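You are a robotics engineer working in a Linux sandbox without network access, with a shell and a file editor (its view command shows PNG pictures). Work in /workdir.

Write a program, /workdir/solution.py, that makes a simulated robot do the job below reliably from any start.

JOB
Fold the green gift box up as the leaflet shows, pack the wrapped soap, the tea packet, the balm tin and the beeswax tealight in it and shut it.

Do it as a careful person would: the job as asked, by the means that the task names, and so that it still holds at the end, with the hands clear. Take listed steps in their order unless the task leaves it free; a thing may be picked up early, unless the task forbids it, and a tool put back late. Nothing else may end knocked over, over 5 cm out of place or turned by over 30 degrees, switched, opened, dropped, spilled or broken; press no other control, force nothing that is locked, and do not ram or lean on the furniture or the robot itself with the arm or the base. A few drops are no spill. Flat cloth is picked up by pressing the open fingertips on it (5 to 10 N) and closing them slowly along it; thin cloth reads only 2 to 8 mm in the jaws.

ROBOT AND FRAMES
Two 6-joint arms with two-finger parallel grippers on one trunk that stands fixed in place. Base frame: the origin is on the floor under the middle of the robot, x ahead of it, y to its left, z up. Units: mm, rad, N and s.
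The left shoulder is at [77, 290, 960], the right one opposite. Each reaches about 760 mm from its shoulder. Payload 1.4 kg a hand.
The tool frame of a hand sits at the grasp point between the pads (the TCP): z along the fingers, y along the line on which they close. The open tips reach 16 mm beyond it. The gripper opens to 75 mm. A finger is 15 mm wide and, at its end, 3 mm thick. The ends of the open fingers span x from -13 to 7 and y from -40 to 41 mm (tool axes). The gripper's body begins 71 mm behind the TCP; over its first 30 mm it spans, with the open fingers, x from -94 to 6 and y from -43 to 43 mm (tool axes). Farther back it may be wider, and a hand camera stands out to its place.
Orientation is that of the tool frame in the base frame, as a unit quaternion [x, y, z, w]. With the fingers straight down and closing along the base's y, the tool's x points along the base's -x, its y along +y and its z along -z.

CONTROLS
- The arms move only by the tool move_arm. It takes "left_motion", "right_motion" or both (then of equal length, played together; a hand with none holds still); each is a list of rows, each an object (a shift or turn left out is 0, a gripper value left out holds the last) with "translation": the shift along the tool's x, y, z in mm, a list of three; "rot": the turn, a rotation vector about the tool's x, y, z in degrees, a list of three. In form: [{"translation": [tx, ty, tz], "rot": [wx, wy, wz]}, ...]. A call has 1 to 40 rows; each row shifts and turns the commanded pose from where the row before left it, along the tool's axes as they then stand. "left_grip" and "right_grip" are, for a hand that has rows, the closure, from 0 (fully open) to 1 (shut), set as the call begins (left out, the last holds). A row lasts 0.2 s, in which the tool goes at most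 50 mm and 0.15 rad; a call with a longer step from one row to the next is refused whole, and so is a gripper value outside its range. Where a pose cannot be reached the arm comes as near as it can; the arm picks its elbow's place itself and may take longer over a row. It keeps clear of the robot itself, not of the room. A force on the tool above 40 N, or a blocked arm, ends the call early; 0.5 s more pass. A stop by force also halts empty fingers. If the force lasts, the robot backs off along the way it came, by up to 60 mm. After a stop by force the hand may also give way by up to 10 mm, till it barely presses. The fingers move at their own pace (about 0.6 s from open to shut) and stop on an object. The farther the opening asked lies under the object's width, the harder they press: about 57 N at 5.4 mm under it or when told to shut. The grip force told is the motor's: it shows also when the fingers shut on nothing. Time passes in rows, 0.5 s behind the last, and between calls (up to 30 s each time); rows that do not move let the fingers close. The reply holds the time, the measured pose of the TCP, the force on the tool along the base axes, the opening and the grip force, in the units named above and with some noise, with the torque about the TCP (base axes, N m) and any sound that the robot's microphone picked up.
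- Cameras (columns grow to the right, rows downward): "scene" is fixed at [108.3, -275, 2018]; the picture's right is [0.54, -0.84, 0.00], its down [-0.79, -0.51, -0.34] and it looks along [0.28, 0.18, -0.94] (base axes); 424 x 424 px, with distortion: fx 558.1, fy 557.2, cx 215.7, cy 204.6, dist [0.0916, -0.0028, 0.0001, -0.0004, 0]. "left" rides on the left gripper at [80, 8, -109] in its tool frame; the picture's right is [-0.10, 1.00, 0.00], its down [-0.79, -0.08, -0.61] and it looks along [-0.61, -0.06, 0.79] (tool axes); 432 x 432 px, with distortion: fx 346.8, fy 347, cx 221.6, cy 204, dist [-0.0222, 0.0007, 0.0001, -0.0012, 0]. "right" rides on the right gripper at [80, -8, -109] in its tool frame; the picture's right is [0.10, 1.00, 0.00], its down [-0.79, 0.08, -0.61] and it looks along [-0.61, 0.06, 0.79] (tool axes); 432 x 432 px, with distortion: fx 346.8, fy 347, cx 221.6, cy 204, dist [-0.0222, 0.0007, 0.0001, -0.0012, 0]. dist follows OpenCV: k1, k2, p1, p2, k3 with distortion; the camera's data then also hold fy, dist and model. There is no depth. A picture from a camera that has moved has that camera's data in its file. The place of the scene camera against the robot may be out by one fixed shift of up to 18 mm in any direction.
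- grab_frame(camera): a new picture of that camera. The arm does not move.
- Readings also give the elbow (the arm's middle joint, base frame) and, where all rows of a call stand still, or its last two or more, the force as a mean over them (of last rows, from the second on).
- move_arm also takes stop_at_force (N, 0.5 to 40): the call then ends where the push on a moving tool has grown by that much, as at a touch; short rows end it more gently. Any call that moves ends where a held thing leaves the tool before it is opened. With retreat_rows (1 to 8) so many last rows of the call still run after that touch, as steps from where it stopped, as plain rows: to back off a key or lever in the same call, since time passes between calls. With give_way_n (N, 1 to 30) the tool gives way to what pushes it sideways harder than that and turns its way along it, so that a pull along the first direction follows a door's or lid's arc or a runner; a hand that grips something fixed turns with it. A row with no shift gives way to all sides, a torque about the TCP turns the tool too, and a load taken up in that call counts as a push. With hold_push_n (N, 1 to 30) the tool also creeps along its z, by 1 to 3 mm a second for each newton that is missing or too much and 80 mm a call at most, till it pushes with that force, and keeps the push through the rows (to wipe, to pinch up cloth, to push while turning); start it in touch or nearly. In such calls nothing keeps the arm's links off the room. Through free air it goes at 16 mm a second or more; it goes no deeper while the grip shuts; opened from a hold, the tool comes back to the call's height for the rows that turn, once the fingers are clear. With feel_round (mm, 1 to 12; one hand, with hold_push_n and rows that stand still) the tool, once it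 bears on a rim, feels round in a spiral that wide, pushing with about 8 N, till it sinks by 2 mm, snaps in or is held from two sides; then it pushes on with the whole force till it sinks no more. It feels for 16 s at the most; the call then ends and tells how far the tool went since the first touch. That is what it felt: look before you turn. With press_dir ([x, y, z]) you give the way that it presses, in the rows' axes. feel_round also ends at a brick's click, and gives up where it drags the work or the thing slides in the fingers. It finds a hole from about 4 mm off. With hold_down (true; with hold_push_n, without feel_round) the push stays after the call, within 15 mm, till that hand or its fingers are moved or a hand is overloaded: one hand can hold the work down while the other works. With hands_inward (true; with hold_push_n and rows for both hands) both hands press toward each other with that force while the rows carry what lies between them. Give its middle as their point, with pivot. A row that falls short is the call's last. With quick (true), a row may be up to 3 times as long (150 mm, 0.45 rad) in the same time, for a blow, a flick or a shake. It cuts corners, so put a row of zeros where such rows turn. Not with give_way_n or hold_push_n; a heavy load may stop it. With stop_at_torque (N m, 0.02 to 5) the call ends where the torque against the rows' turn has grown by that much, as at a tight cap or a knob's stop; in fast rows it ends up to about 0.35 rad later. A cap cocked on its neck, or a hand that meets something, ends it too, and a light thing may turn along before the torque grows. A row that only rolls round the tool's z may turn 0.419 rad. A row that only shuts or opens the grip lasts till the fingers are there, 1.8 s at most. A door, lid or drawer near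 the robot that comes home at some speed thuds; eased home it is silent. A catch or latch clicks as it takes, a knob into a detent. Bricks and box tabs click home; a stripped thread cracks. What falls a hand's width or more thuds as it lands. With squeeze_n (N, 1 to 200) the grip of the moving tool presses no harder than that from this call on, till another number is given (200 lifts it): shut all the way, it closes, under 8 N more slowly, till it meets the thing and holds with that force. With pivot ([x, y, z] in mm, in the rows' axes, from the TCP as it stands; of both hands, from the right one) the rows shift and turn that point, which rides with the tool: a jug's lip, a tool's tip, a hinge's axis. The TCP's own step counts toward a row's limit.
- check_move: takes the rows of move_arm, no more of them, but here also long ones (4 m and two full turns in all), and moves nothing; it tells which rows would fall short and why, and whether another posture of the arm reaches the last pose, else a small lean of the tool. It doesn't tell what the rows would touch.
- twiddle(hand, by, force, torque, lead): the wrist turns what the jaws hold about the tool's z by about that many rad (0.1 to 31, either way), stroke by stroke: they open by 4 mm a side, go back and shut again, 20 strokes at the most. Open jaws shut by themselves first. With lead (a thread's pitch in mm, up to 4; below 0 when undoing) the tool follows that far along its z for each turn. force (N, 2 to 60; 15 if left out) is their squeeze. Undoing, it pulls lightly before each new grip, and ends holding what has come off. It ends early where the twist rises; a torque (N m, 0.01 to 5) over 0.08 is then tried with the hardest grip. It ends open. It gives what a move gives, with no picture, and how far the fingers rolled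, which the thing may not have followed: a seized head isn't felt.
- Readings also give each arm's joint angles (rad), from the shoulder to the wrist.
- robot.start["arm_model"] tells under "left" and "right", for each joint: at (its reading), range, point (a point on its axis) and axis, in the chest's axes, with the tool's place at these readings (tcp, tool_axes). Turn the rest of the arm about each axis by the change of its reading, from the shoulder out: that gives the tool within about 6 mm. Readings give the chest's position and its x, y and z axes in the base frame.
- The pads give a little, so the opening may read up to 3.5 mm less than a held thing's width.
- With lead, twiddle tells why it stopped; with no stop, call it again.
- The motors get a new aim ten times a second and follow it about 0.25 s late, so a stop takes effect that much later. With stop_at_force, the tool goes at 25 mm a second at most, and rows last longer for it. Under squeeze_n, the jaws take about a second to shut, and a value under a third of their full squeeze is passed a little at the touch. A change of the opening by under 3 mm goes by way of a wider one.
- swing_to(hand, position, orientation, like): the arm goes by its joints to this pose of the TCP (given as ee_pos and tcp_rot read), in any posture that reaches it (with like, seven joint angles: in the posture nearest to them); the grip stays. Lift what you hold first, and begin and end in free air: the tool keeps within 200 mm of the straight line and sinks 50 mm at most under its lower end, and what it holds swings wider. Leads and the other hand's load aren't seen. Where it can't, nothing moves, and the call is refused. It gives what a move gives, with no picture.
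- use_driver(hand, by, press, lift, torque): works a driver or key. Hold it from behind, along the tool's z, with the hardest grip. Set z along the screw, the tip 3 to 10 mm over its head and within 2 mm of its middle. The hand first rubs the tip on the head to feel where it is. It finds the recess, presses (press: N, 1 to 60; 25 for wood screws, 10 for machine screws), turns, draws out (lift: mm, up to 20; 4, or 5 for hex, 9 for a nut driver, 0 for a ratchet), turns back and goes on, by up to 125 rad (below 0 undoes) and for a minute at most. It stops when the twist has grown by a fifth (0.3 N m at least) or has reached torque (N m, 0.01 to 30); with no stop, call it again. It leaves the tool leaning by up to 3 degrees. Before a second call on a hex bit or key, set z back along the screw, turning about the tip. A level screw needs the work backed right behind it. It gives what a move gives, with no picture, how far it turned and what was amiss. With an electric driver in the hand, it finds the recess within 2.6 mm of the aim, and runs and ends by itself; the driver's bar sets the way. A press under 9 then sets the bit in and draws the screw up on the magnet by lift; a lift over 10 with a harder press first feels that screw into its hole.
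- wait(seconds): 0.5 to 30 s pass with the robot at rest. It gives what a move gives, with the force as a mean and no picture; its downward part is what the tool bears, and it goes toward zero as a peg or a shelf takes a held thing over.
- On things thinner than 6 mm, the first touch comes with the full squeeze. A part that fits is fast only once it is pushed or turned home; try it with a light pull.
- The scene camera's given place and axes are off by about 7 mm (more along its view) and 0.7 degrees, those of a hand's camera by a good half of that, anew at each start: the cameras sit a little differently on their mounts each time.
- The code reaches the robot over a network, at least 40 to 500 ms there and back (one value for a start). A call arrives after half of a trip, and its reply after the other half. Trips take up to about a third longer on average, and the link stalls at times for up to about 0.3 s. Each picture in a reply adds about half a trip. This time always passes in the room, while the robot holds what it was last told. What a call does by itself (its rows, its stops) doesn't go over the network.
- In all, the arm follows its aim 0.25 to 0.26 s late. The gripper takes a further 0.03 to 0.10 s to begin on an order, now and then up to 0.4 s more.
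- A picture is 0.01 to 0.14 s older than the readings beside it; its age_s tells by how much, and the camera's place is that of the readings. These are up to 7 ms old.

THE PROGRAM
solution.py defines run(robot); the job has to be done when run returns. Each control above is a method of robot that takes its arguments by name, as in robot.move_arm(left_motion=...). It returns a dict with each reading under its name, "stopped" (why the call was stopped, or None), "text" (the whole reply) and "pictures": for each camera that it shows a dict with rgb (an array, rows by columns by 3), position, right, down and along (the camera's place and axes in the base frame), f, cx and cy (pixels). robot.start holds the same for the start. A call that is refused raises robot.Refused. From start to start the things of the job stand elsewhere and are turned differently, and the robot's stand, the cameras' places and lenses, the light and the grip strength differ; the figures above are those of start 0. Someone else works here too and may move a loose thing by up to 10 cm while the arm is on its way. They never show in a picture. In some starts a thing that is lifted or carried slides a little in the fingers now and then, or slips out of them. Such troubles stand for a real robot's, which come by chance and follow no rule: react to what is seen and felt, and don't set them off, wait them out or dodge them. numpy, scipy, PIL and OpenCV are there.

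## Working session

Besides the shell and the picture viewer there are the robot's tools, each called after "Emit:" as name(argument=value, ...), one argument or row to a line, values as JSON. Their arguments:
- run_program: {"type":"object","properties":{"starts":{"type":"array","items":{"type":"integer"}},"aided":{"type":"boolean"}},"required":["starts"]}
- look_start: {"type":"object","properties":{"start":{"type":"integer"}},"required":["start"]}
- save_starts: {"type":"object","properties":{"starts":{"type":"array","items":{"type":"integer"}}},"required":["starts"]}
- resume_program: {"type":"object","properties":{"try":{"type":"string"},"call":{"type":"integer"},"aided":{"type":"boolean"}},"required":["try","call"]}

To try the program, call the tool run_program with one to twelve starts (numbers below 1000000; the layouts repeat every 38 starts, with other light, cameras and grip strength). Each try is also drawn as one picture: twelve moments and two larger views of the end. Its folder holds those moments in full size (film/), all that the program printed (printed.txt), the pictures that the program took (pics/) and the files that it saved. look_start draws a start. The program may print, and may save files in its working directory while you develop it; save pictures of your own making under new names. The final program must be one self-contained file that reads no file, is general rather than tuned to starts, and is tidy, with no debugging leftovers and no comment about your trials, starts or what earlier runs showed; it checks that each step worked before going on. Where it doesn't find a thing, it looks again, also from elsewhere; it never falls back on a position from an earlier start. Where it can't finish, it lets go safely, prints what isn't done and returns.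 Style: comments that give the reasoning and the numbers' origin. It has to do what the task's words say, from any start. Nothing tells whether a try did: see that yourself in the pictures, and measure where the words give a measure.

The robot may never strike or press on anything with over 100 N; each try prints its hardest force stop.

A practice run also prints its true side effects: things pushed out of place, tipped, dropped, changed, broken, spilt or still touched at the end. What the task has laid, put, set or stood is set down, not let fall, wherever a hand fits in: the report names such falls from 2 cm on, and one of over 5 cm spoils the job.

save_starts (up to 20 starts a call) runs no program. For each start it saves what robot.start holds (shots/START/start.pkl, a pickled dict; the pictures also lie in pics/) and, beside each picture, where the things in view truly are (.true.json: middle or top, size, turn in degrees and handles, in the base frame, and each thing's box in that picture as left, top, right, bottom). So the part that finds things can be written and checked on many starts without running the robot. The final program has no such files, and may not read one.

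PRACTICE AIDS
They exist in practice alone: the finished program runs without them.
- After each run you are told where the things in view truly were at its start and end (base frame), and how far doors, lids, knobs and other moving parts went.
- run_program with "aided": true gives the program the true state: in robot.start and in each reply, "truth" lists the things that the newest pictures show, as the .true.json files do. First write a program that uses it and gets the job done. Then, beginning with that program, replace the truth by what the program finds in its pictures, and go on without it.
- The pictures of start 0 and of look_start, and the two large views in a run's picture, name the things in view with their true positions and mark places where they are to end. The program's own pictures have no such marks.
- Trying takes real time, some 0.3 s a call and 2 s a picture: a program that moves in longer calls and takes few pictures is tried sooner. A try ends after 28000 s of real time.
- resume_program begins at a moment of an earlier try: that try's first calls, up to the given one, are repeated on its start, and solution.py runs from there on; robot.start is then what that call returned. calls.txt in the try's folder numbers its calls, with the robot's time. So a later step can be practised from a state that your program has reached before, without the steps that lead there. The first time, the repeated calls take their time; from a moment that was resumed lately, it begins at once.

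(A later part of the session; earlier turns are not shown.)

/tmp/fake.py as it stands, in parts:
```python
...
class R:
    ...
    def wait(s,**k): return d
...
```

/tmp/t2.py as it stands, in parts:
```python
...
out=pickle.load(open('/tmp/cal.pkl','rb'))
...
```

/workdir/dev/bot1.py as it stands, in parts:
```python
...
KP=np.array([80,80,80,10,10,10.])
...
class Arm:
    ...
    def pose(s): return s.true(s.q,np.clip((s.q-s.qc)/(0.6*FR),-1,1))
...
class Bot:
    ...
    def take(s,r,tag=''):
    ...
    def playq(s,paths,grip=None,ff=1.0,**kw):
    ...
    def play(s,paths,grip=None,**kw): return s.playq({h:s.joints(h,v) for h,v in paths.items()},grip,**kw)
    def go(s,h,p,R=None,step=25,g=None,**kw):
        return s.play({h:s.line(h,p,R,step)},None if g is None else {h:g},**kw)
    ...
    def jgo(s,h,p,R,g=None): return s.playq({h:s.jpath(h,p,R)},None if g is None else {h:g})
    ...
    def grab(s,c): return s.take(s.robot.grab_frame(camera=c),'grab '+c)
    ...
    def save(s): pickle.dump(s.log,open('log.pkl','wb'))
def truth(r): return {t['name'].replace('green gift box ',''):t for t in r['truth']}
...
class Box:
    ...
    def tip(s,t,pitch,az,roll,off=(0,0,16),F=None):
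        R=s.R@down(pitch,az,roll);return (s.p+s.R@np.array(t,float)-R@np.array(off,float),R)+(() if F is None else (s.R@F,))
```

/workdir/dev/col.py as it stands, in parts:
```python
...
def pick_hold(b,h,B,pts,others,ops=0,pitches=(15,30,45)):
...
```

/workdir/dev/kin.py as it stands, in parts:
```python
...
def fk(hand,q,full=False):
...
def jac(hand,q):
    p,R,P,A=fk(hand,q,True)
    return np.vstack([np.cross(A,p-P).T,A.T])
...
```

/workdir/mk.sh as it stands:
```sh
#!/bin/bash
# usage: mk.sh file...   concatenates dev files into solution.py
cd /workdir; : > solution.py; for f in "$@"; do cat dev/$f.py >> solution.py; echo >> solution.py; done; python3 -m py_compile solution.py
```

Emit:
resume_program(
  try="020_start30",
  call=96,
  aided=true,
)

```text
start 30: the program ran to its end; ended at 338 s after 28 calls; force stops 0; side effects: sampler is still touched; picture: runs/021_start30/film.png
truly, at the start (base frame, mm): green gift box middle [461.0, -73.0, 731.0], turned -14.0 degrees; wrapped soap middle [544.0, 277.0, 739.0], turned -166.0 degrees; green gift box inside top [461.0, -71.0, 733.0], turned -14.0 degrees; tea packet middle [379.0, 274.0, 739.0], turned -30.0 degrees; balm tin middle [352.0, 152.0, 739.0], turned 116.0 degrees; beeswax tealight middle [454.0, 390.0, 738.0], turned 155.0 degrees; green gift box left side middle [353.0, -46.0, 731.0], turned to 0.0 degrees (shut 90.0, open 0.0); green gift box left front ear middle [330.0, -138.0, 731.0], turned to -0.0 degrees (shut 90.0, open 0.0); green gift box left back ear middle [376.0, 45.0, 731.0], turned to 0.0 degrees (shut 90.0, open 0.0); green gift box front wall middle [438.0, -164.0, 731.0], turned to -0.0 degrees (shut 90.0, open 0.0); green gift box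 wall top middle [431.0, -191.0, 731.0], turned to -0.0 degrees (shut 90.0, open 0.0); green gift box left lid wing middle [409.0, 131.0, 731.0], turned to 0.0 degrees (shut 90.0, open 0.0); green gift box inner wall middle [424.0, -217.0, 731.0], turned to -0.0 degrees (shut 90.0, open 0.0); green gift box back wall middle [484.0, 18.0, 731.0], turned to -0.0 degrees (shut 90.0, open 0.0); green gift box lid flap middle [527.0, 185.0, 731.0], turned to 0.0 degrees (shut 90.0, open 0.0); green gift box lid middle [506.0, 104.0, 731.0], turned to -0.0 degrees (shut 90.0, open 0.0)
truly, at the end (base frame, mm): green gift box middle [430.0, -78.0, 731.0], turned -14.0 degrees; wrapped soap middle [544.0, 277.0, 739.0], turned -166.0 degrees; green gift box inside top [430.0, -76.0, 733.0], turned -14.0 degrees; tea packet middle [379.0, 274.0, 739.0], turned -30.0 degrees; balm tin middle [334.0, 156.0, 739.0], turned 119.0 degrees; beeswax tealight middle [454.0, 390.0, 738.0], turned 155.0 degrees; green gift box back wall middle [452.0, 13.0, 731.0], turned to 0.1 degrees (shut 90.0, open 0.0); green gift box left side middle [346.0, -58.0, 756.0], turned to 89.4 degrees (shut 90.0, open 0.0); green gift box left front ear middle [314.0, -145.0, 756.0], turned to -21.1 degrees (shut 90.0, open 0.0); green gift box right side middle [538.0, -104.0, 732.0], turned to 0.1 degrees (shut 90.0, open 0.0); green gift box left back ear middle [357.0, 34.0, 756.0], turned to -21.1 degrees (shut 90.0, open 0.0); green gift box right back ear middle [560.0, -13.0, 732.0], turned to 0.2 degrees (shut 90.0, open 0.0); green gift box front wall middle [408.0, -169.0, 732.0], turned to -0.0 degrees (shut 90.0, open 0.0); green gift box lid middle [473.0, 99.0, 732.0], turned to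 -0.1 degrees (shut 90.0, open 0.0); green gift box wall top middle [401.0, -196.0, 732.0], turned to -0.0 degrees (shut 90.0, open 0.0); green gift box right front ear middle [516.0, -196.0, 732.0], turned to -0.0 degrees (shut 90.0, open 0.0)
truly, parts that move: green gift box left side turns from 90 (shut) to 0 (open) degrees: 0 at the start, 0 to 150.5 on the way, 89.4 at the end; green gift box left front ear turns from 90 (shut) to 0 (open) degrees: -0 at the start, -43.5 to -0 on the way, -21.1 at the end; green gift box left back ear turns from 90 (shut) to 0 (open) degrees: 0 at the start, -43.5 to 0.2 on the way, -21.1 at the end; green gift box front wall turns from 90 (shut) to 0 (open) degrees: -0 at the start, -0 to -0 on the way, -0 at the end; green gift box wall top turns from 90 (shut) to 0 (open) degrees: -0 at the start, -0 to -0 on the way, -0 at the end; green gift box left lid wing turns from 90 (shut) to 0 (open) degrees: 0 at the start, 0 to 0 on the way, 0 at the end; green gift box inner wall turns from 90 (shut) to 0 (open) degrees: -0 at the start, -0 to -0 on the way, -0 at the end; green gift box back wall turns from 90 (shut) to 0 (open) degrees: -0 at the start, -0 to 0.1 on the way, 0.1 at the end
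168.4 free [-153.4  -25.8    7.8] [  1 -36  -4  -2  36   1] [59.8] [430.0, -78.0, 731.0] -14.0 0
179.1 wait [-156.4  -27.3    6.7] [  3 -36   0   0  30   6] [59.8] [430.0, -78.0, 731.0] -14.0 0
184.1 130 [-61.6 -21.6  35.4] [ 16 -50  31  34  21  38] [131.6] [430.0, -78.0, 731.0] -14.0 0
188.6 free [-151.8  -24.1    9.5] [ -2 -42  -5  26  -2  -5] [68.9] [430.0, -78.0, 731.0] -14.0 0
194.3 wait [-152.3  -23.4    9. ] [  0 -40  -4  20   2   2] [68.9] [430.0, -78.0, 731.0] -14.0 0
215.0 wait [-153.5  -25.6    7.1] [  1 -36   0  19   3   4] [68.9] [430.0, -78.0, 731.0] -14.0 0
220.5 150 [-56.9 -20.6  31.4] [ 19 -69  29  32  36  28] [138.8] [430.0, -78.0, 731.0] -14.0 0
225.3 free [-152.7  -23.5    9.6] [  1 -42  -4  24   2  -5] [76.2] [430.0, -78.0, 731.0] -14.0 0
231.0 wait [-153.5  -23.4    8.8] [  3 -40  -2  19   5   1] [76.2] [430.0, -78.0, 731.0] -14.0 0
251.7 wait [-155.3  -25.1    7.5] [  5 -38   2  19   5   2] [76.2] [430.0, -78.0, 731.0] -14.0 0
257.6 172 [-55.1 -22.2  26.4] [ 19 -89  16  51  61  29] [144.8] [430.0, -78.0, 731.0] -14.0 0
263.0 free [-153.4  -23.2    9. ] [  1 -43   0  17  -2  -5] [81.8] [430.0, -78.0, 731.0] -14.0 0
268.7 wait [-152.7  -22.8    8.9] [  1 -42   0  13   2   1] [81.8] [430.0, -78.0, 731.0] -14.0 0
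289.4 wait [-154.5  -25.     7.5] [  3 -40   5  13   3   2] [81.8] [430.0, -78.0, 731.0] -14.0 0
295.0 172 [-53.7 -20.1  26.1] [ 19 -89  20  33  62  33] [146.5] [430.0, -78.0, 731.0] -14.0 0
305.7 held [-52.  -19.8  23.2] [ 16 -78  16  26  62  29] [150.5] [430.0, -78.0, 731.0] -14.0 0
311.1 free [-153.6  -21.5   10.3] [  3 -40 -12  31   2   2] [89.4] [430.0, -78.0, 731.0] -14.0 0
316.8 wait [-153.8  -22.4    9.2] [  3 -38  -9  27   3   6] [89.4] [430.0, -78.0, 731.0] -14.0 0
337.5 wait [-155.4  -24.5    7.9] [  5 -36  -4  26   5   8] [89.4] [430.0, -78.0, 731.0] -14.0 0
```

```bash
cd /workdir; cat >> dev/bot1.py <<'E'
def raw(b,h,qs,g=None):
    """plays joint commands as they are"""
    a=b.arm[h];d=a.dir.copy();r=b.playq({h:list(qs)},None if g is None else {h:g},ff=0.0);a.dir=d;return r
def tipJ(h,q,off):
    J=jac(h,q);R=fk(h,q)[1];return J[:3]+np.cross(J[3:].T,R@np.array(off,float)).T
E
cat > dev/e14.py <<'E'
def run(robot):
    b=Bot(robot,19);B=Box([396,-121],9.1);h='right';A=b.arm[h]
    t,pit,az,roll=pick_hold(b,'left',B,[(x,y) for x in(0,) for y in(20,35)],[B.tip([-140,-30,0],0,0,90),B.tip([-140,-30,0],0,0,0)],pitches=(30,45))
    G=lambda z,F=None:B.tip([*t,z],pit,az,roll,F=F)
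    b.jgo(h,*B.tip([-150,-30,70],0,0,90),g=1)
    b.jgo('left',*G(60),g=1);b.go('left',*G(15));b.go('left',*G(4),step=3);b.play({'left':[G(3,[0,0,-f]) for f in(4,8,10)]});b.grab(h)
    def trial(hinge,az,L,name,pit,roll,g,off,H,top=12,y=0):
        u=np.array([np.cos(az*D),np.sin(az*D),0]);out=[]
        W=lambda s,z:B.tip(np.r_[hinge,z]+u*s,pit,az,roll,off)
        def r():
            p,R=A.pose();v=(p+R@off-B.p)@B.R-np.r_[hinge,0];out.append('%.1f/%.1f:%s'%(v@u+L,v[2],truth(b.last)[name]['now']))
        b.go(h,*W(-L-6,25),g=g);b.go(h,*W(-L-3,7),step=6)
        p,R=A.pose();e=((p+R@off-B.p)@B.R-np.r_[hinge,0])@u+L+4
        b.go(h,*W(-L-3-e,7),step=2);b.go(h,*W(-L-3-e,-2),step=2.5);r()
        p,R=A.pose();s0=((p+R@off-B.p)@B.R-np.r_[hinge,0])@u;uw=B.R@u
        q0=A.q.copy();J=tipJ(h,q0,off);Ji=np.linalg.inv(np.vstack([J,jac(h,q0)[3:]]))
        up=Ji[:,2];fw=Ji[:,:3]@uw;tH=J.T@uw/1000/KP;tV=J[2]/1000/KP
        wr=np.array([0,0,0,1,1,0.]);dw=wr*tH;dw=dw/((J@dw)@uw)*(-L-s0)
        sw=np.sign(tH)*np.clip(np.abs(tH)/.004,0,1);sw[1:3]=0
        su=np.sign(up)*np.array([0,1,1,0,0,0]);lag=A.qc-q0
        c1=q0+dw+tH*H+FR*sw+FR*su
        c0=c1.copy();c0[1:3]=A.qc[1:3]
        raw(b,h,[A.qc+(c0-A.qc)*k for k in(.5,1)]+[c0+(c1-c0)*k/8 for k in range(1,9)]);r()
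        arc=lambda th:c1+fw*L*(1-np.cos(th*D))+up*L*np.sin(th*D)+tV*(0.3+th*0.04)
        for t0,t1 in((0,5),(5,top)):
            raw(b,h,[arc(x) for x in np.linspace(t0,t1,4)[1:]]);r()
        b.take(robot.wait(seconds=2));r()
        A.qd=A.q.copy();p,R=A.pose();b.play({h:[(p-uw*k,R) for k in(3,8,15)]});r()
        print(name,pit,roll,g,H,' '.join(out),truth(b.last)['green gift box']['centre'])
        if truth(b.last)[name]['now']>0.3:
            b.go(h,*W(-L-10,30));b.go(h,*W(-L+12,25));b.go(h,*W(-L+12,-2),step=5)
        b.go(h,*W(-L,30))
    for pit,roll,g,off,H in ((0,90,1,(0,2,16),1),(8,90,1,(0,2,16),1),(0,90,1,(0,2,16),2),(12,90,0,(0,-37.5,16),1),(12,90,0,(0,-37.5,16),2),(8,90,1,(0,2,16),2),(8,90,1,(0,2,16),3.5),(0,0,1,(-6,0,16),1.5),(8,90,1,(0,2,16),0.4)):
        b.jgo(h,*B.tip([-150,-30,40],pit,0,roll,off),g=g)
        trial([-86.4,-30],0,49.6,'left side',pit,roll,g,np.array(off,float),H)
    b.save()
E
./mk.sh kin cam cal0 col bot1 e14;  python3 /tmp/fake.py 19 | grep -E 'REACH|WARN|hold|Error'
```

```text
hold (34.5, np.float64(54.650480710001915), (0, 35), 30, np.float64(-88.56460495764392), -90)
WARN move 76 arms 81 body 10 reach 0.47
WARN move 79 arms 71 body 4 reach 0.75
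WARN move 80 arms 70 body -4 reach 0.75
WARN move 81 arms 49 body 5 reach 0.75
WARN move 84 arms 61 body 7 reach 0.70
```

```bash
cd /workdir; ls; ls dev runs; cat dev/bot1.py; cat dev/e14.py
```

```text
__pycache__
dev
mk.sh
mont.py
pics
runs
shots
solution.py
start0
txt.py
dev:
bot0.py
bot1.py
cal0.py
cam.py
col.py
e1.py
e10.py
e11.py
e12.py
e13.py
e14.py
e2.py
e3.py
e4.py
e5.py
e6.py
e7.py
e8.py
e9.py
fit0.py
kin.py
off.py

runs:
003_start0
004_start19
005_start19
005_start30
005_start4
006_start19
007_start19
008_start19
009_start19
010_start19
011_start19
012_start19
013_start19
014_start19
015_start4
016_start30
017_start30
018_start30
019_start30
020_start30
021_start30
import pickle,time
np.set_printoptions(precision=1,suppress=True,linewidth=200)
HANDS=('left','right')
SAG=np.array([0,.04,0,.3,.2,0])*D;BL=np.array([.24,.08,.05,.05,.08,.09])*D;FR=np.array([8,22,18,15,16,16])*1e-3
KP=np.array([80,80,80,10,10,10.])
CAMP={'right':np.array([80,-8,-109.]),'left':np.array([80,8,-109.])}
def grav(h,q):
    p,R,P,A=fk(h,q,True)
    ms=[(1.47,(P[1]+P[2])/2,1),(0.98,(P[2]+P[3])/2,2),(0.47,(P[3]+P[4])/2,3),(0.4,P[4]+R[:,2]*20,4),(0.75,P[4]+R@[5,0,80],5)]
    return np.array([sum(m*9.81e-3*((c[0]-P[j][0])*A[j][1]-(c[1]-P[j][1])*A[j][0]) for m,c,k in ms if k>=j) for j in range(6)])
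class Arm:
    def __init__(s,h,r,cal=None):
        s.h=h;s.off=np.zeros(6);s.base=np.zeros(6);s.cam=np.zeros(6)
        if cal: s.off,s.base,s.cam=[np.array(cal[k]) for k in('off','base','cam')]
        s.o=np.array([60,300*SIDE[h],960.]);s.read(r);s.qc=s.q.copy();s.qd=s.q.copy();s.dir=np.zeros(6);s.lag=np.zeros(6);s.bias=np.zeros(6)
    def read(s,r):
        p=np.array(r[s.h+'_ee_pos']);R=Rot.from_quat(r[s.h+'_tcp_rot']).as_matrix()
        q=np.array(r[s.h+'_joint angles'])[JI];s.q=q;s.pr=p;s.Rr=R
    def true(s,q,lag=0):
        p,R=fk(s.h,q+s.off+SAG*grav(s.h,q)+BL*lag);B=rotv(s.base[3:])
        return s.o+B@(p-s.o)+s.base[:3],B@R
    def motor(s,p,R):
        B=rotv(s.base[3:]);q,m=ik(s.h,s.o+(np.asarray(p,float)-s.o-s.base[:3])@B,B.T@R)
        q=q-s.off-SAG*grav(s.h,q)
        return q,min(m,(q-QMIN).min(),(QMAX-q).min())
    def pose(s): return s.true(s.q,np.clip((s.q-s.qc)/(0.6*FR),-1,1))
    def aim(s): return s.true(s.qd)
    def rows(s,qs,ff=1.0):
        out=[]
        for qd in qs:
            push=qd[6:] if len(qd)>6 else np.zeros(6);qd=qd[:6]
            s.dir=np.clip(s.dir+(qd-s.qd)/0.002,-1,1);s.qd=qd
            qc=np.clip(qd+(FR+BL)*s.dir*ff+s.bias+push,QMIN+0.03,QMAX-0.03)
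            p0,R0=fk(s.h,s.qc);p,R=fk(s.h,qc);w=logR(R0.T@R)
            f=max(1,np.linalg.norm(p-p0)/49,np.linalg.norm(w)/0.147)
            if f>1: qc=s.qc+(qc-s.qc)/f*0.98;p,R=fk(s.h,qc);w=logR(R0.T@R)
            out.append({'translation':(R0.T@(p-p0)).tolist(),'rot':(w/D).tolist()});s.qc=qc
        return out
class Bot:
    def __init__(s,robot,start=None):
        s.robot=robot; s.r=robot.start; s.log=[];s.n=0
        s.arm={h:Arm(h,s.r,CAL.get((start,h))) for h in HANDS}
    def take(s,r,tag=''):
        s.n+=1
        if 'left_ee_pos' in r:
            s.r=r
            for a in s.arm.values(): a.read(r)
            if r['stopped']: print('STOPPED',r['stopped'])
        s.last=r
        s.log.append(dict(tag=tag,r={k:v for k,v in r.items() if k!='pictures'},pics=r.get('pictures'),qc={h:a.qc for h,a in s.arm.items()},pose={h:a.pose() for h,a in s.arm.items()}))
        return r
    def line(s,h,p,R=None,step=25,n=None,start=None):
        p0,R0=start or s.arm[h].aim();R=R0 if R is None else R;p=np.array(p,float);w=logR(R0.T@R)
        n=n or int(max(1,np.ceil(np.linalg.norm(p-p0)/step),np.ceil(np.linalg.norm(w)/0.1)))
        return [(p0+(p-p0)*k/n,R0@rotv(w*k/n)) for k in range(1,n+1)]
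    def joints(s,h,poses):
        out=[]
        for p,R,*F in poses:
            q,m=s.arm[h].motor(p,R)
            if F:
                J=jac(h,q);F=np.array(F[0],float)
                q=np.r_[q,(J[:3].T@F+J[3:].T@np.cross(R[:,2]*16,F))/1000/KP]
            if m<0.04: print('REACH',h,p,m,q*10);raise SystemExit
            out.append(q)
        return out
    def playq(s,paths,grip=None,ff=1.0,**kw):
        n=max(len(v) for v in paths.values());paths={h:v+[v[-1]]*(n-len(v)) for h,v in paths.items()}
        for i in range(0,n,40):
            a={h+'_motion':s.arm[h].rows(v[i:i+40],ff) for h,v in paths.items()}
            for h,g in (grip or {}).items(): a[h+'_grip']=g
            r=s.take(s.robot.move_arm(**a,**kw),'move')
            if 'out of reach' in r['text']:
                print([x for x in r['text'].split('\n') if 'out of reach' in x]);s.save();raise SystemExit
        return r
    def play(s,paths,grip=None,**kw): return s.playq({h:s.joints(h,v) for h,v in paths.items()},grip,**kw)
    def go(s,h,p,R=None,step=25,g=None,**kw):
        return s.play({h:s.line(h,p,R,step)},None if g is None else {h:g},**kw)
    def jpath(s,h,p,R):
        q0=s.arm[h].qd;q1=s.joints(h,[(p,R)])[0]
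        K=np.linspace(0,1,9);F=[fk(h,q0+(q1-q0)*k) for k in K]
        n=max(max(np.linalg.norm(a[0]-b[0])/40,np.linalg.norm(logR(a[1].T@b[1]))/0.125) for a,b in zip(F,F[1:]))*8
        n=int(np.ceil(n+1e-6));return [q0+(q1-q0)*k/(n+.4) for k in range(1,n+1)]+[q0+(q1-q0)*(n+.3)/(n+.4),q1]
    def jgo(s,h,p,R,g=None): return s.playq({h:s.jpath(h,p,R)},None if g is None else {h:g})
    def grip(s,h,g,n=3,**kw): return s.playq({h:[s.arm[h].qd]*n},{h:g},**kw)
    def grab(s,c): return s.take(s.robot.grab_frame(camera=c),'grab '+c)
    def rep(s,h,tag='',B=None):
        a=s.arm[h];p,R=a.pose();pc,Rc=a.aim();e=p-pc
        if B is not None: p=(p+R[:,2]*16-B[0])@B[1];e=e@B[1]
        print(s.n,tag,h[0],'p',p,'err',e,'dq',np.round(1000*(a.q-a.qc)).astype(int),'F',s.r[h+'_force'],s.r[h+'_opening'])
    def hinges(s,tag=''):
        T=truth(s.last);b=T.get('green gift box')
        print('   ',tag,b and (b['centre'],b['yaw'],b['tilt']),{''.join(w[0] for w in k.split()) if ' ' in k else k:v['now'] for k,v in sorted(T.items()) if abs(v.get('now',0))>0.5})
    def save(s): pickle.dump(s.log,open('log.pkl','wb'))
def truth(r): return {t['name'].replace('green gift box ',''):t for t in r['truth']}
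def down(pitch=0,yaw=0,roll=0):
    return Rz(yaw*D)@Ry(np.pi-pitch*D)@Rz(roll*D)
def look(h,tgt,dist,az,el,roll=0):
    """camera looks at tgt from direction az/el"""
    d=np.array([np.cos(el*D)*np.cos(az*D),np.cos(el*D)*np.sin(az*D),-np.sin(el*D)])
    R=tool_R(d,[0,0,-1] if el<80 else [-np.cos(az*D),-np.sin(az*D),0])@Rz(roll*D)@Ry(27*D)
    return np.array(tgt)-d*dist-R@CAMP[h],R
class Box:
    def __init__(s,p,yaw): s.p=np.array([p[0],p[1],730.]);s.yaw=yaw;s.R=Rz(yaw*D)
    def __getitem__(s,i): return (s.p,s.R)[i]
    def tip(s,t,pitch,az,roll,off=(0,0,16),F=None):
        R=s.R@down(pitch,az,roll);return (s.p+s.R@np.array(t,float)-R@np.array(off,float),R)+(() if F is None else (s.R@F,))
def raw(b,h,qs,g=None):
    """plays joint commands as they are"""
    a=b.arm[h];d=a.dir.copy();r=b.playq({h:list(qs)},None if g is None else {h:g},ff=0.0);a.dir=d;return r
def tipJ(h,q,off):
    J=jac(h,q);R=fk(h,q)[1];return J[:3]+np.cross(J[3:].T,R@np.array(off,float)).T
def run(robot):
    b=Bot(robot,19);B=Box([396,-121],9.1);h='right';A=b.arm[h]
    t,pit,az,roll=pick_hold(b,'left',B,[(x,y) for x in(0,) for y in(20,35)],[B.tip([-140,-30,0],0,0,90),B.tip([-140,-30,0],0,0,0)],pitches=(30,45))
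    G=lambda z,F=None:B.tip([*t,z],pit,az,roll,F=F)
    b.jgo(h,*B.tip([-150,-30,70],0,0,90),g=1)
    b.jgo('left',*G(60),g=1);b.go('left',*G(15));b.go('left',*G(4),step=3);b.play({'left':[G(3,[0,0,-f]) for f in(4,8,10)]});b.grab(h)
    def trial(hinge,az,L,name,pit,roll,g,off,H,top=12,y=0):
        u=np.array([np.cos(az*D),np.sin(az*D),0]);out=[]
        W=lambda s,z:B.tip(np.r_[hinge,z]+u*s,pit,az,roll,off)
        def r():
            p,R=A.pose();v=(p+R@off-B.p)@B.R-np.r_[hinge,0];out.append('%.1f/%.1f:%s'%(v@u+L,v[2],truth(b.last)[name]['now']))
        b.go(h,*W(-L-6,25),g=g);b.go(h,*W(-L-3,7),step=6)
        p,R=A.pose();e=((p+R@off-B.p)@B.R-np.r_[hinge,0])@u+L+4
        b.go(h,*W(-L-3-e,7),step=2);b.go(h,*W(-L-3-e,-2),step=2.5);r()
        p,R=A.pose();s0=((p+R@off-B.p)@B.R-np.r_[hinge,0])@u;uw=B.R@u
        q0=A.q.copy();J=tipJ(h,q0,off);Ji=np.linalg.inv(np.vstack([J,jac(h,q0)[3:]]))
        up=Ji[:,2];fw=Ji[:,:3]@uw;tH=J.T@uw/1000/KP;tV=J[2]/1000/KP
        wr=np.array([0,0,0,1,1,0.]);dw=wr*tH;dw=dw/((J@dw)@uw)*(-L-s0)
        sw=np.sign(tH)*np.clip(np.abs(tH)/.004,0,1);sw[1:3]=0
        su=np.sign(up)*np.array([0,1,1,0,0,0]);lag=A.qc-q0
        c1=q0+dw+tH*H+FR*sw+FR*su
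        c0=c1.copy();c0[1:3]=A.qc[1:3]
        raw(b,h,[A.qc+(c0-A.qc)*k for k in(.5,1)]+[c0+(c1-c0)*k/8 for k in range(1,9)]);r()
        arc=lambda th:c1+fw*L*(1-np.cos(th*D))+up*L*np.sin(th*D)+tV*(0.3+th*0.04)
        for t0,t1 in((0,5),(5,top)):
            raw(b,h,[arc(x) for x in np.linspace(t0,t1,4)[1:]]);r()
        b.take(robot.wait(seconds=2));r()
        A.qd=A.q.copy();p,R=A.pose();b.play({h:[(p-uw*k,R) for k in(3,8,15)]});r()
        print(name,pit,roll,g,H,' '.join(out),truth(b.last)['green gift box']['centre'])
        if truth(b.last)[name]['now']>0.3:
            b.go(h,*W(-L-10,30));b.go(h,*W(-L+12,25));b.go(h,*W(-L+12,-2),step=5)
        b.go(h,*W(-L,30))
    for pit,roll,g,off,H in ((0,90,1,(0,2,16),1),(8,90,1,(0,2,16),1),(0,90,1,(0,2,16),2),(12,90,0,(0,-37.5,16),1),(12,90,0,(0,-37.5,16),2),(8,90,1,(0,2,16),2),(8,90,1,(0,2,16),3.5),(0,0,1,(-6,0,16),1.5),(8,90,1,(0,2,16),0.4)):
        b.jgo(h,*B.tip([-150,-30,40],pit,0,roll,off),g=g)
        trial([-86.4,-30],0,49.6,'left side',pit,roll,g,np.array(off,float),H)
    b.save()
```

```bash
cd /workdir; cat dev/kin.py dev/cam.py dev/col.py dev/cal0.py; cat mk.sh; cat /tmp/fake.py
```

```text
import numpy as np
from scipy.spatial.transform import Rotation as Rot

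def unit(v):
    v=np.asarray(v,float); return v/np.linalg.norm(v)
def rotv(v):
    v=np.asarray(v,float); a=np.linalg.norm(v)
    if a<1e-12: return np.eye(3)
    x,y,z=v/a
    K=np.array([[0,-z,y],[z,0,-x],[-y,x,0]])
    return np.eye(3)+np.sin(a)*K+(1-np.cos(a))*K@K
def Rx(a): return rotv([a,0,0])
def Ry(a): return rotv([0,a,0])
def Rz(a): return rotv([0,0,a])
def logR(R): return Rot.from_matrix(R).as_rotvec()
def ortho(M):
    u,_,v=np.linalg.svd(M); return u@v
def tool_R(z,x):
    z=unit(z);x=np.array(x,float);x=unit(x-z*(x@z))
    return np.column_stack([x,np.cross(z,x),z])
D=np.pi/180
JI=[0,1,3,4,5,6]
SIDE={'left':1.0,'right':-1.0}
QMIN=np.array([-2.583,-1.536,0.24,-1.536,0.035,-2.059]);QMAX=np.array([3.019,2.059,3.054,1.536,3.107,2.059])
L1,L2,A2=264.0,np.hypot(245,60),np.arctan2(245,60)-np.pi/2
def fk(hand,q,full=False):
    s=SIDE[hand]
    b=np.array([60,300*s,960.]);R0=Rz(-s*q[0]);y=R0[:,1]
    d=lambda a:R0@np.array([np.sin(a),0,np.cos(a)])
    p1=b+20*R0[:,0];p2=p1+L1*d(q[1]);p3=p2+L2*d(q[1]+q[2]+A2)
    a=q[1]+q[2]+q[3];w=p3+74*d(a)
    R=R0@Ry(a);ax5=-s*R[:,0]
    R=R@Rx(-s*(q[4]-np.pi/2));ax6=-s*R[:,2]
    R=R@Rz(-s*q[5])
    p=w+R@[44,0,166.3]
    if full: return p,R,np.array([b,p1,p2,p3,w,w]),np.array([[0,0,-s],y,y,y,ax5,ax6])
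    return p,R
def jac(hand,q):
    p,R,P,A=fk(hand,q,True)
    return np.vstack([np.cross(A,p-P).T,A.T])
def ik(hand,p,R):
    """returns q, margin (rad; negative when out of reach)"""
    s=SIDE[hand]
    w=np.asarray(p)-R@[44,0,166.3]-[60,300*s,960.]
    yaw=np.arctan2(w[1],w[0]);M=Rz(-yaw)@R
    z=M[:,2];e=np.arcsin(np.clip(-z[1],-1,1));a=np.arctan2(z[0],z[2])%(2*np.pi)
    N=Rx(-e)@Ry(-a)@M;roll=np.arctan2(N[1,0],N[0,0])
    r=np.hypot(w[0],w[1])-20-74*np.sin(a);h=w[2]-74*np.cos(a)
    L=np.hypot(r,h);c=(L*L-L1*L1-L2*L2)/(2*L1*L2)
    el=np.arccos(np.clip(c,-1,1))
    q1=np.arctan2(r,h)-np.arctan2(L2*np.sin(el),L1+L2*np.cos(el))
    q=np.array([-s*yaw,q1,el-A2,a-q1-el+A2,np.pi/2-s*e,-s*roll])
    m=min((q-QMIN).min(),(QMAX-q).min())
    if c>1: m=min(m,(L1+L2-L)/100)
    return q,m
import cv2
class Cam:
    def __init__(s,pic):
        s.rgb=pic.get('rgb'); s.p=np.array(pic['position'],float)
        s.R=ortho(np.column_stack([pic['right'],pic['down'],pic['along']]))
        s.f=np.array([pic['f'],pic.get('fy',pic['f'])]); s.c=np.array([pic['cx'],pic['cy']])
        s.dist=np.array(pic.get('dist',[0]*5),float)
    def px_cam(s,X):
        z=np.maximum(X[...,2],1e-3); x=X[...,0]/z; y=X[...,1]/z
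        k1,k2,p1,p2,k3=s.dist; r2=np.minimum(x*x+y*y,2.0); g=1+r2*(k1+r2*(k2+r2*k3))
        return np.stack([x*g+2*p1*x*y+p2*(r2+2*x*x),y*g+p1*(r2+2*y*y)+2*p2*x*y],-1)*s.f+s.c
    def px(s,P): return s.px_cam((np.asarray(P,float)-s.p)@s.R)
    def ray(s,uv):
        uv=np.asarray(uv,float)
        K=np.array([[s.f[0],0,s.c[0]],[0,s.f[1],s.c[1]],[0,0,1]])
        n=cv2.undistortPoints(uv.reshape(-1,1,2),K,s.dist).reshape(uv.shape)
        return np.concatenate([n,np.ones(uv.shape[:-1]+(1,))],-1)@s.R.T
    def on_plane(s,uv,z):
        d=s.ray(uv); return s.p+d*((z-s.p[2])/d[...,2:3])
def _hand_balls(op,s):
    L=[]
    def seg(a,b,n,r0,r1=None):
        for t in np.linspace(0,1,n): L.append(np.r_[np.array(a)*(1-t)+np.array(b)*t,r0+((r1 or r0)-r0)*t])
    for k in(1,-1):
        seg((0,k*(op/2+2),11),(-3,k*(op/2+5),-45),6,6,13)
        seg((-10,k*(op/2+3),-2),(-80,k*(op/2+10),-58),7,7,16)
        seg((-12,k*44,-72),(-76,k*44,-72),4,18)
    seg((-12,0,-72),(-76,0,-72),4,22)
    seg((-44,0,-100),(-44,0,-166),4,32)
    seg((80,8*s,-109),(80,8*s,-109),1,20)
    seg((60,6*s,-107),(0,0,-105),4,10)
    return np.array(L)
def balls(h,q,op=0):
    p,R,P,A=fk(h,q[:6],True);H=_hand_balls(op,SIDE[h]);H[:,:3]=H[:,:3]@R.T+p
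    t=np.linspace(0,1,7)[:,None]
    return np.vstack([H,np.c_[P[4]+(P[3]-P[4])*t[::3],[34]*3],np.c_[P[3]+(P[2]-P[3])*t,[36]*7]])
def gap(a,b): return (np.linalg.norm(a[:,None,:3]-b[None,:,:3],axis=2)-a[:,3:]-b[:,3]).min()
def body_gap(a):
    e=np.maximum(np.c_[a[:,0]-160,np.abs(a[:,1])-420,a[:,2]-860],0)
    return (np.linalg.norm(e,axis=1)-a[:,3]).min()
def pick_hold(b,h,B,pts,others,ops=0,pitches=(15,30,45)):
    o='left' if h=='right' else 'right';O=[balls(o,b.arm[o].motor(*w[:2])[0],ops) for w in others];best=[]
    for t in pts:
        w=B.p+B.R@[t[0],t[1],0]-b.arm[h].o;rad=np.arctan2(w[1],w[0])/D-B.yaw
        for pit in pitches:
            for da in(-60,-30,0,30,60):
                for roll in(0,45,-45,90,-90):
                    q,m=b.arm[h].motor(*B.tip([t[0],t[1],3],pit,rad+da,roll))
                    if m<0.15: continue
                    a=balls(h,q)
                    if body_gap(a)<25 or (a[:,2]-a[:,3])[6:].min()<722: continue
                    g=min(gap(a,x) for x in O);best.append((min(g,45)-pit*.3-abs(da)*.05,g,t,pit,rad+da,roll))
    best.sort(key=lambda v:-v[0]);print('hold',best[0]);return best[0][2:]
CAL={(19, 'left'): {'off': [-7e-05, -0.01052, -0.00181, -0.07331, 0.01475, -0.00494], 'cam': [1.58176, 3.05451, -3.72848, -0.00324, -0.00713, -0.00148], 'box': [0.0229, 0.00098, -0.00076], 'base': [-20.59874, -0.89427, 4.5405, 0.00529, -0.00079, 0.00111]}, (19, 'right'): {'off': [-0.00181, 0.00679, -0.00821, -0.0783, -0.01767, 0.08864], 'cam': [0.49939, 5.80856, 2.29014, 0.00055, 0.00351, 0.00119], 'box': [0.024, 0.00715, 0.00018], 'base': [-21.58883, -6.43559, -0.41197, -0.01052, -0.01745, -0.00053]}, (4, 'left'): {'off': [-0.00325, -0.01043, -0.006, -0.04221, -0.01513, 0.00015], 'cam': [4.44278, 3.40471, -2.89888, -0.00041, -0.00604, -1e-05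], 'box': [0.01308, -0.00241, -0.00045], 'base': [-11.75782, 2.15713, -1.23168, 0.01074, -0.00658, 0.00149]}, (4, 'right'): {'off': [0.00028, -0.01082, 0.00162, 0.01249, 0.00355, 0.0147], 'cam': [-0.67427, 3.9854, 0.4761, -0.00334, -0.0019, -0.00222], 'box': [-0.004, 0.00049, -5e-05], 'base': [3.58595, -0.44473, -1.31291, -0.00268, -0.00013, -0.0001]}, (30, 'left'): {'off': [0.00236, -0.00843, -0.00127, 0.05103, 0.03088, 0.00997], 'cam': [-0.12401, 1.04635, -2.03788, -0.00252, -0.00279, 0.00054], 'box': [-0.01041, 0.0018, 0.00047], 'base': [9.36961, -1.61903, -4.7608, 0.00192, -0.00762, -0.00243]}, (30, 'right'): {'off': [-0.00131, 0.0067, -0.01498, -0.00325, 0.00899, -0.03199], 'cam': [-2.79766, 4.27023, 5.16592, -0.00148, -0.00358, -0.00254], 'box': [0.00673, -0.00221, 0.00021], 'base': [-6.0522, 1.99137, -3.19963, -0.00358, -0.01391, -0.00051]}}
#!/bin/bash
# usage: mk.sh file...   concatenates dev files into solution.py
cd /workdir; : > solution.py; for f in "$@"; do cat dev/$f.py >> solution.py; echo >> solution.py; done; python3 -m py_compile solution.py
# dry run: checks reach and clearances only
import sys,pickle,glob,json
import numpy as np
src=open('/workdir/solution.py').read();G={};exec(open('/workdir/dev/kin.py').read(),G);exec(open('/workdir/dev/col.py').read(),G);exec(src,G)
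from scipy.spatial.transform import Rotation as Rot
st=int(sys.argv[1]);d=pickle.load(open(f'/workdir/shots/{st}/start.pkl','rb'))
d['truth']=[t for f in glob.glob(f'/workdir/shots/{st}/pics/*.true.json') for t in json.load(open(f))['things']]
P={h:G['fk'](h,np.array(d[h+'_joint angles'])[G['JI']]) for h in('left','right')};N=[0]
class R:
    start=d
    class Refused(Exception): pass
    def move_arm(s,**k):
        if len(sys.argv)>2:
            for t in d['truth']:
                if t['name']=='green gift box' and N[0]==int(sys.argv[2]): t['centre'][0]-=45
        N[0]+=1;n=max(len(k.get(h+'_motion',[])) for h in P);worst=[999,999,999]
        for h in P:
            if h+'_grip' in k: d[h+'_opening']=75*(1-k[h+'_grip'])
        for i in range(n):
            B={}
            for h in P:
                if h+'_motion' in k:
                    r=k[h+'_motion'][i];p,Rm=P[h];P[h]=(p+Rm@np.array(r['translation']),Rm@G['rotv'](np.array(r['rot'])*G['D']))
                q,m=G['ik'](h,*P[h]);B[h]=G['balls'](h,q,d[h+'_opening']);worst[2]=min(worst[2],m);worst[1]=min(worst[1],G['body_gap'](B[h]))
                qq=np.zeros(7);qq[G['JI']]=q;d[h+'_joint angles']=qq.tolist();d[h+'_ee_pos']=P[h][0].tolist();d[h+'_tcp_rot']=Rot.from_matrix(P[h][1]).as_quat().tolist()
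            worst[0]=min(worst[0],G['gap'](B['left'],B['right']))
        if worst[0]<20 or worst[1]<12 or worst[2]<0.03: print('WARN move',N[0],'arms %.0f body %.0f reach %.2f'%tuple(worst))
        return d
    def grab_frame(s,**k): return d
    def wait(s,**k): return d
G['Bot'].rep=lambda *a,**k:None;G['Bot'].hinges=lambda *a,**k:None;G['Bot'].save=lambda s:None
G['run'](R())
```

```bash
cd /workdir; sed -i 's/(0,0,1,(-6,0,16),1.5),//' dev/e14.py; ./mk.sh kin cam cal0 col bot1 e14; python3 /tmp/fake.py 19 | grep -E "WARN|REACH|hold"; ls start0/pics runs/020_start30 runs/020_start30/film pics | head -60
```

```text
hold (34.5, np.float64(54.650480710001915), (0, 35), 30, np.float64(-88.56460495764392), -90)
pics:

runs/020_start30:
calls.txt
film
film.png
log.pkl
pics
printed.txt
solution.py

runs/020_start30/film:
00_0s.png
01_11s.png
02_22s.png
03_42s.png
04_53s.png
05_65s.png
06_79s.png
07_93s.png
08_106s.png
09_134s.png
10_155s.png
11_169s.png

start0/pics:
000_left.json
000_left.png
000_right.json
000_right.png
000_scene.json
000_scene.png
```

View /workdir/start0/pics/000_scene.png

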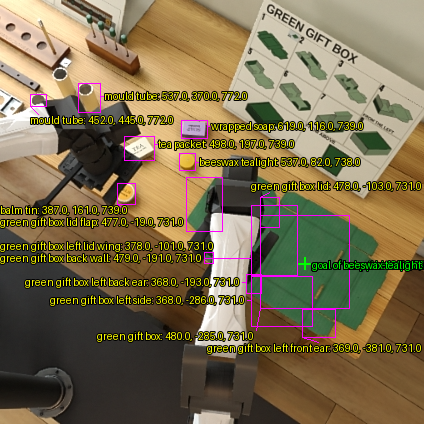

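Emit:
run_program(
  starts=[19],
  aided=true,
)

```text
start 19: the program ran to its end; ended at 183 s after 115 calls; force stops 0; side effects: sampler is still touched; picture: runs/022_start19/film.png
truly, at the start (base frame, mm): green gift box middle [396.0, -121.0, 731.0], turned 9.0 degrees; wrapped soap middle [287.0, 224.0, 739.0], turned -91.0 degrees; green gift box inside top [395.0, -120.0, 733.0], turned 9.0 degrees; tea packet middle [340.0, 333.0, 739.0], turned -2.0 degrees; balm tin middle [415.0, 407.0, 739.0], turned -110.0 degrees; beeswax tealight middle [462.0, 180.0, 738.0], turned -125.0 degrees; green gift box left back ear middle [272.0, -47.0, 731.0], turned to 0.0 degrees (shut 90.0, open 0.0); green gift box left lid wing middle [268.0, 46.0, 731.0], turned to 0.0 degrees (shut 90.0, open 0.0); green gift box lid flap middle [354.0, 142.0, 731.0], turned to 0.0 degrees (shut 90.0, open 0.0); green gift box back wall middle [381.0, -29.0, 731.0], turned to -0.0 degrees (shut 90.0, open 0.0); green gift box lid middle [367.0, 59.0, 731.0], turned to -0.0 degrees (shut 90.0, open 0.0); green gift box left side middle [286.0, -139.0, 731.0], turned to 0.0 degrees (shut 90.0, open 0.0); green gift box right lid wing middle [466.0, 77.0, 731.0], turned to 0.0 degrees (shut 90.0, open 0.0); green gift box left front ear middle [301.0, -232.0, 731.0], turned to -0.0 degrees (shut 90.0, open 0.0); green gift box right back ear middle [491.0, -12.0, 731.0], turned to 0.0 degrees (shut 90.0, open 0.0); mould tube middle [302.0, 520.0, 772.0], turned -90.0 degrees
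truly, at the end (base frame, mm): green gift box middle [398.0, -124.0, 731.0], turned 9.0 degrees; wrapped soap middle [287.0, 224.0, 739.0], turned -91.0 degrees; green gift box inside top [397.0, -123.0, 733.0], turned 9.0 degrees; tea packet middle [340.0, 333.0, 739.0], turned -2.0 degrees; balm tin middle [415.0, 407.0, 739.0], turned -110.0 degrees; beeswax tealight middle [462.0, 180.0, 738.0], turned -125.0 degrees; green gift box back wall middle [382.0, -32.0, 731.0], turned to 0.1 degrees (shut 90.0, open 0.0); green gift box left side middle [288.0, -142.0, 731.0], turned to 0.0 degrees (shut 90.0, open 0.0); green gift box left front ear middle [304.0, -236.0, 732.0], turned to 0.3 degrees (shut 90.0, open 0.0); green gift box left back ear middle [273.0, -50.0, 732.0], turned to 0.4 degrees (shut 90.0, open 0.0); green gift box right side middle [507.0, -106.0, 732.0], turned to 0.1 degrees (shut 90.0, open 0.0); green gift box right back ear middle [492.0, -14.0, 732.0], turned to 0.1 degrees (shut 90.0, open 0.0); green gift box lid middle [368.0, 56.0, 732.0], turned to -0.1 degrees (shut 90.0, open 0.0); green gift box front wall middle [413.0, -217.0, 732.0], turned to 0.0 degrees (shut 90.0, open 0.0); green gift box wall top middle [418.0, -244.0, 732.0], turned to -0.0 degrees (shut 90.0, open 0.0); green gift box left lid wing middle [268.0, 42.0, 732.0], turned to -0.0 degrees (shut 90.0, open 0.0)
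truly, parts that move: green gift box left back ear turns from 90 (shut) to 0 (open) degrees: 0 at the start, 0 to 0.4 on the way, 0.4 at the end; green gift box left lid wing turns from 90 (shut) to 0 (open) degrees: 0 at the start, 0 to 0 on the way, -0 at the end; green gift box lid flap turns from 90 (shut) to 0 (open) degrees: 0 at the start, 0 to 0 on the way, 0 at the end; green gift box back wall turns from 90 (shut) to 0 (open) degrees: -0 at the start, -0 to 0.1 on the way, 0.1 at the end; green gift box lid turns from 90 (shut) to 0 (open) degrees: -0 at the start, -0.1 to -0 on the way, -0.1 at the end; green gift box left side turns from 90 (shut) to 0 (open) degrees: 0 at the start, -0.2 to 4.4 on the way, 0 at the end; green gift box right lid wing turns from 90 (shut) to 0 (open) degrees: 0 at the start, 0 to 0 on the way, 0 at the end; green gift box left front ear turns from 90 (shut) to 0 (open) degrees: -0 at the start, -0 to 0.3 on the way, 0.3 at the end
hold (34.5, np.float64(54.650480710001915), (0, 35), 30, np.float64(-88.56460495764392), -90)
left side 0 90 1 1 -14.1/-1.0:0.0 0.7/0.0:0.3 11.4/6.1:1.4 18.1/12.9:1.4 17.6/12.8:1.4 0.3/12.8:1.4 [396.0, -122.0, 731.0]
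left side 8 90 1 1 -1.4/-0.8:0.0 0.7/-1.2:0.1 11.8/7.2:1.4 19.3/14.7:1.4 19.8/15.9:1.4 1.9/14.7:1.4 [396.0, -122.0, 731.0]
left side 0 90 1 2 -12.5/-0.8:0.0 2.2/-0.9:0.1 1.8/1.8:3.6 24.3/15.8:0.6 25.3/16.2:0.6 7.4/15.4:0.6 [397.0, -123.0, 731.0]
left side 12 90 0 1 -0.7/-0.5:0.0 1.6/-1.0:0.1 10.4/5.8:0.1 17.4/13.6:0.1 18.1/14.4:0.1 0.9/14.0:0.1 [397.0, -123.0, 731.0]
left side 12 90 0 2 -2.0/-0.3:0.1 1.6/-1.6:0.1 12.0/6.1:1.3 28.4/16.8:1.3 28.3/16.9:1.3 11.5/16.7:1.3 [397.0, -123.0, 731.0]
left side 8 90 1 2 -4.0/-0.6:0.0 2.5/0.1:0.9 23.0/13.2:1.4 28.4/20.8:1.4 29.4/21.1:1.4 9.6/21.0:1.4 [397.0, -123.0, 731.0]
left side 8 90 1 3.5 -1.5/-0.6:0.0 3.8/-0.4:0.4 3.8/2.8:4.4 41.6/24.4:0.6 42.6/24.9:0.6 25.2/24.2:0.6 [398.0, -124.0, 731.0]
left side 8 90 1 0.4 1.6/-0.4:0.0 3.2/-1.2:0.1 5.4/4.1:1.4 13.7/12.2:1.4 14.0/12.4:1.4 -3.8/10.7:1.4 [398.0, -124.0, 731.0]
```

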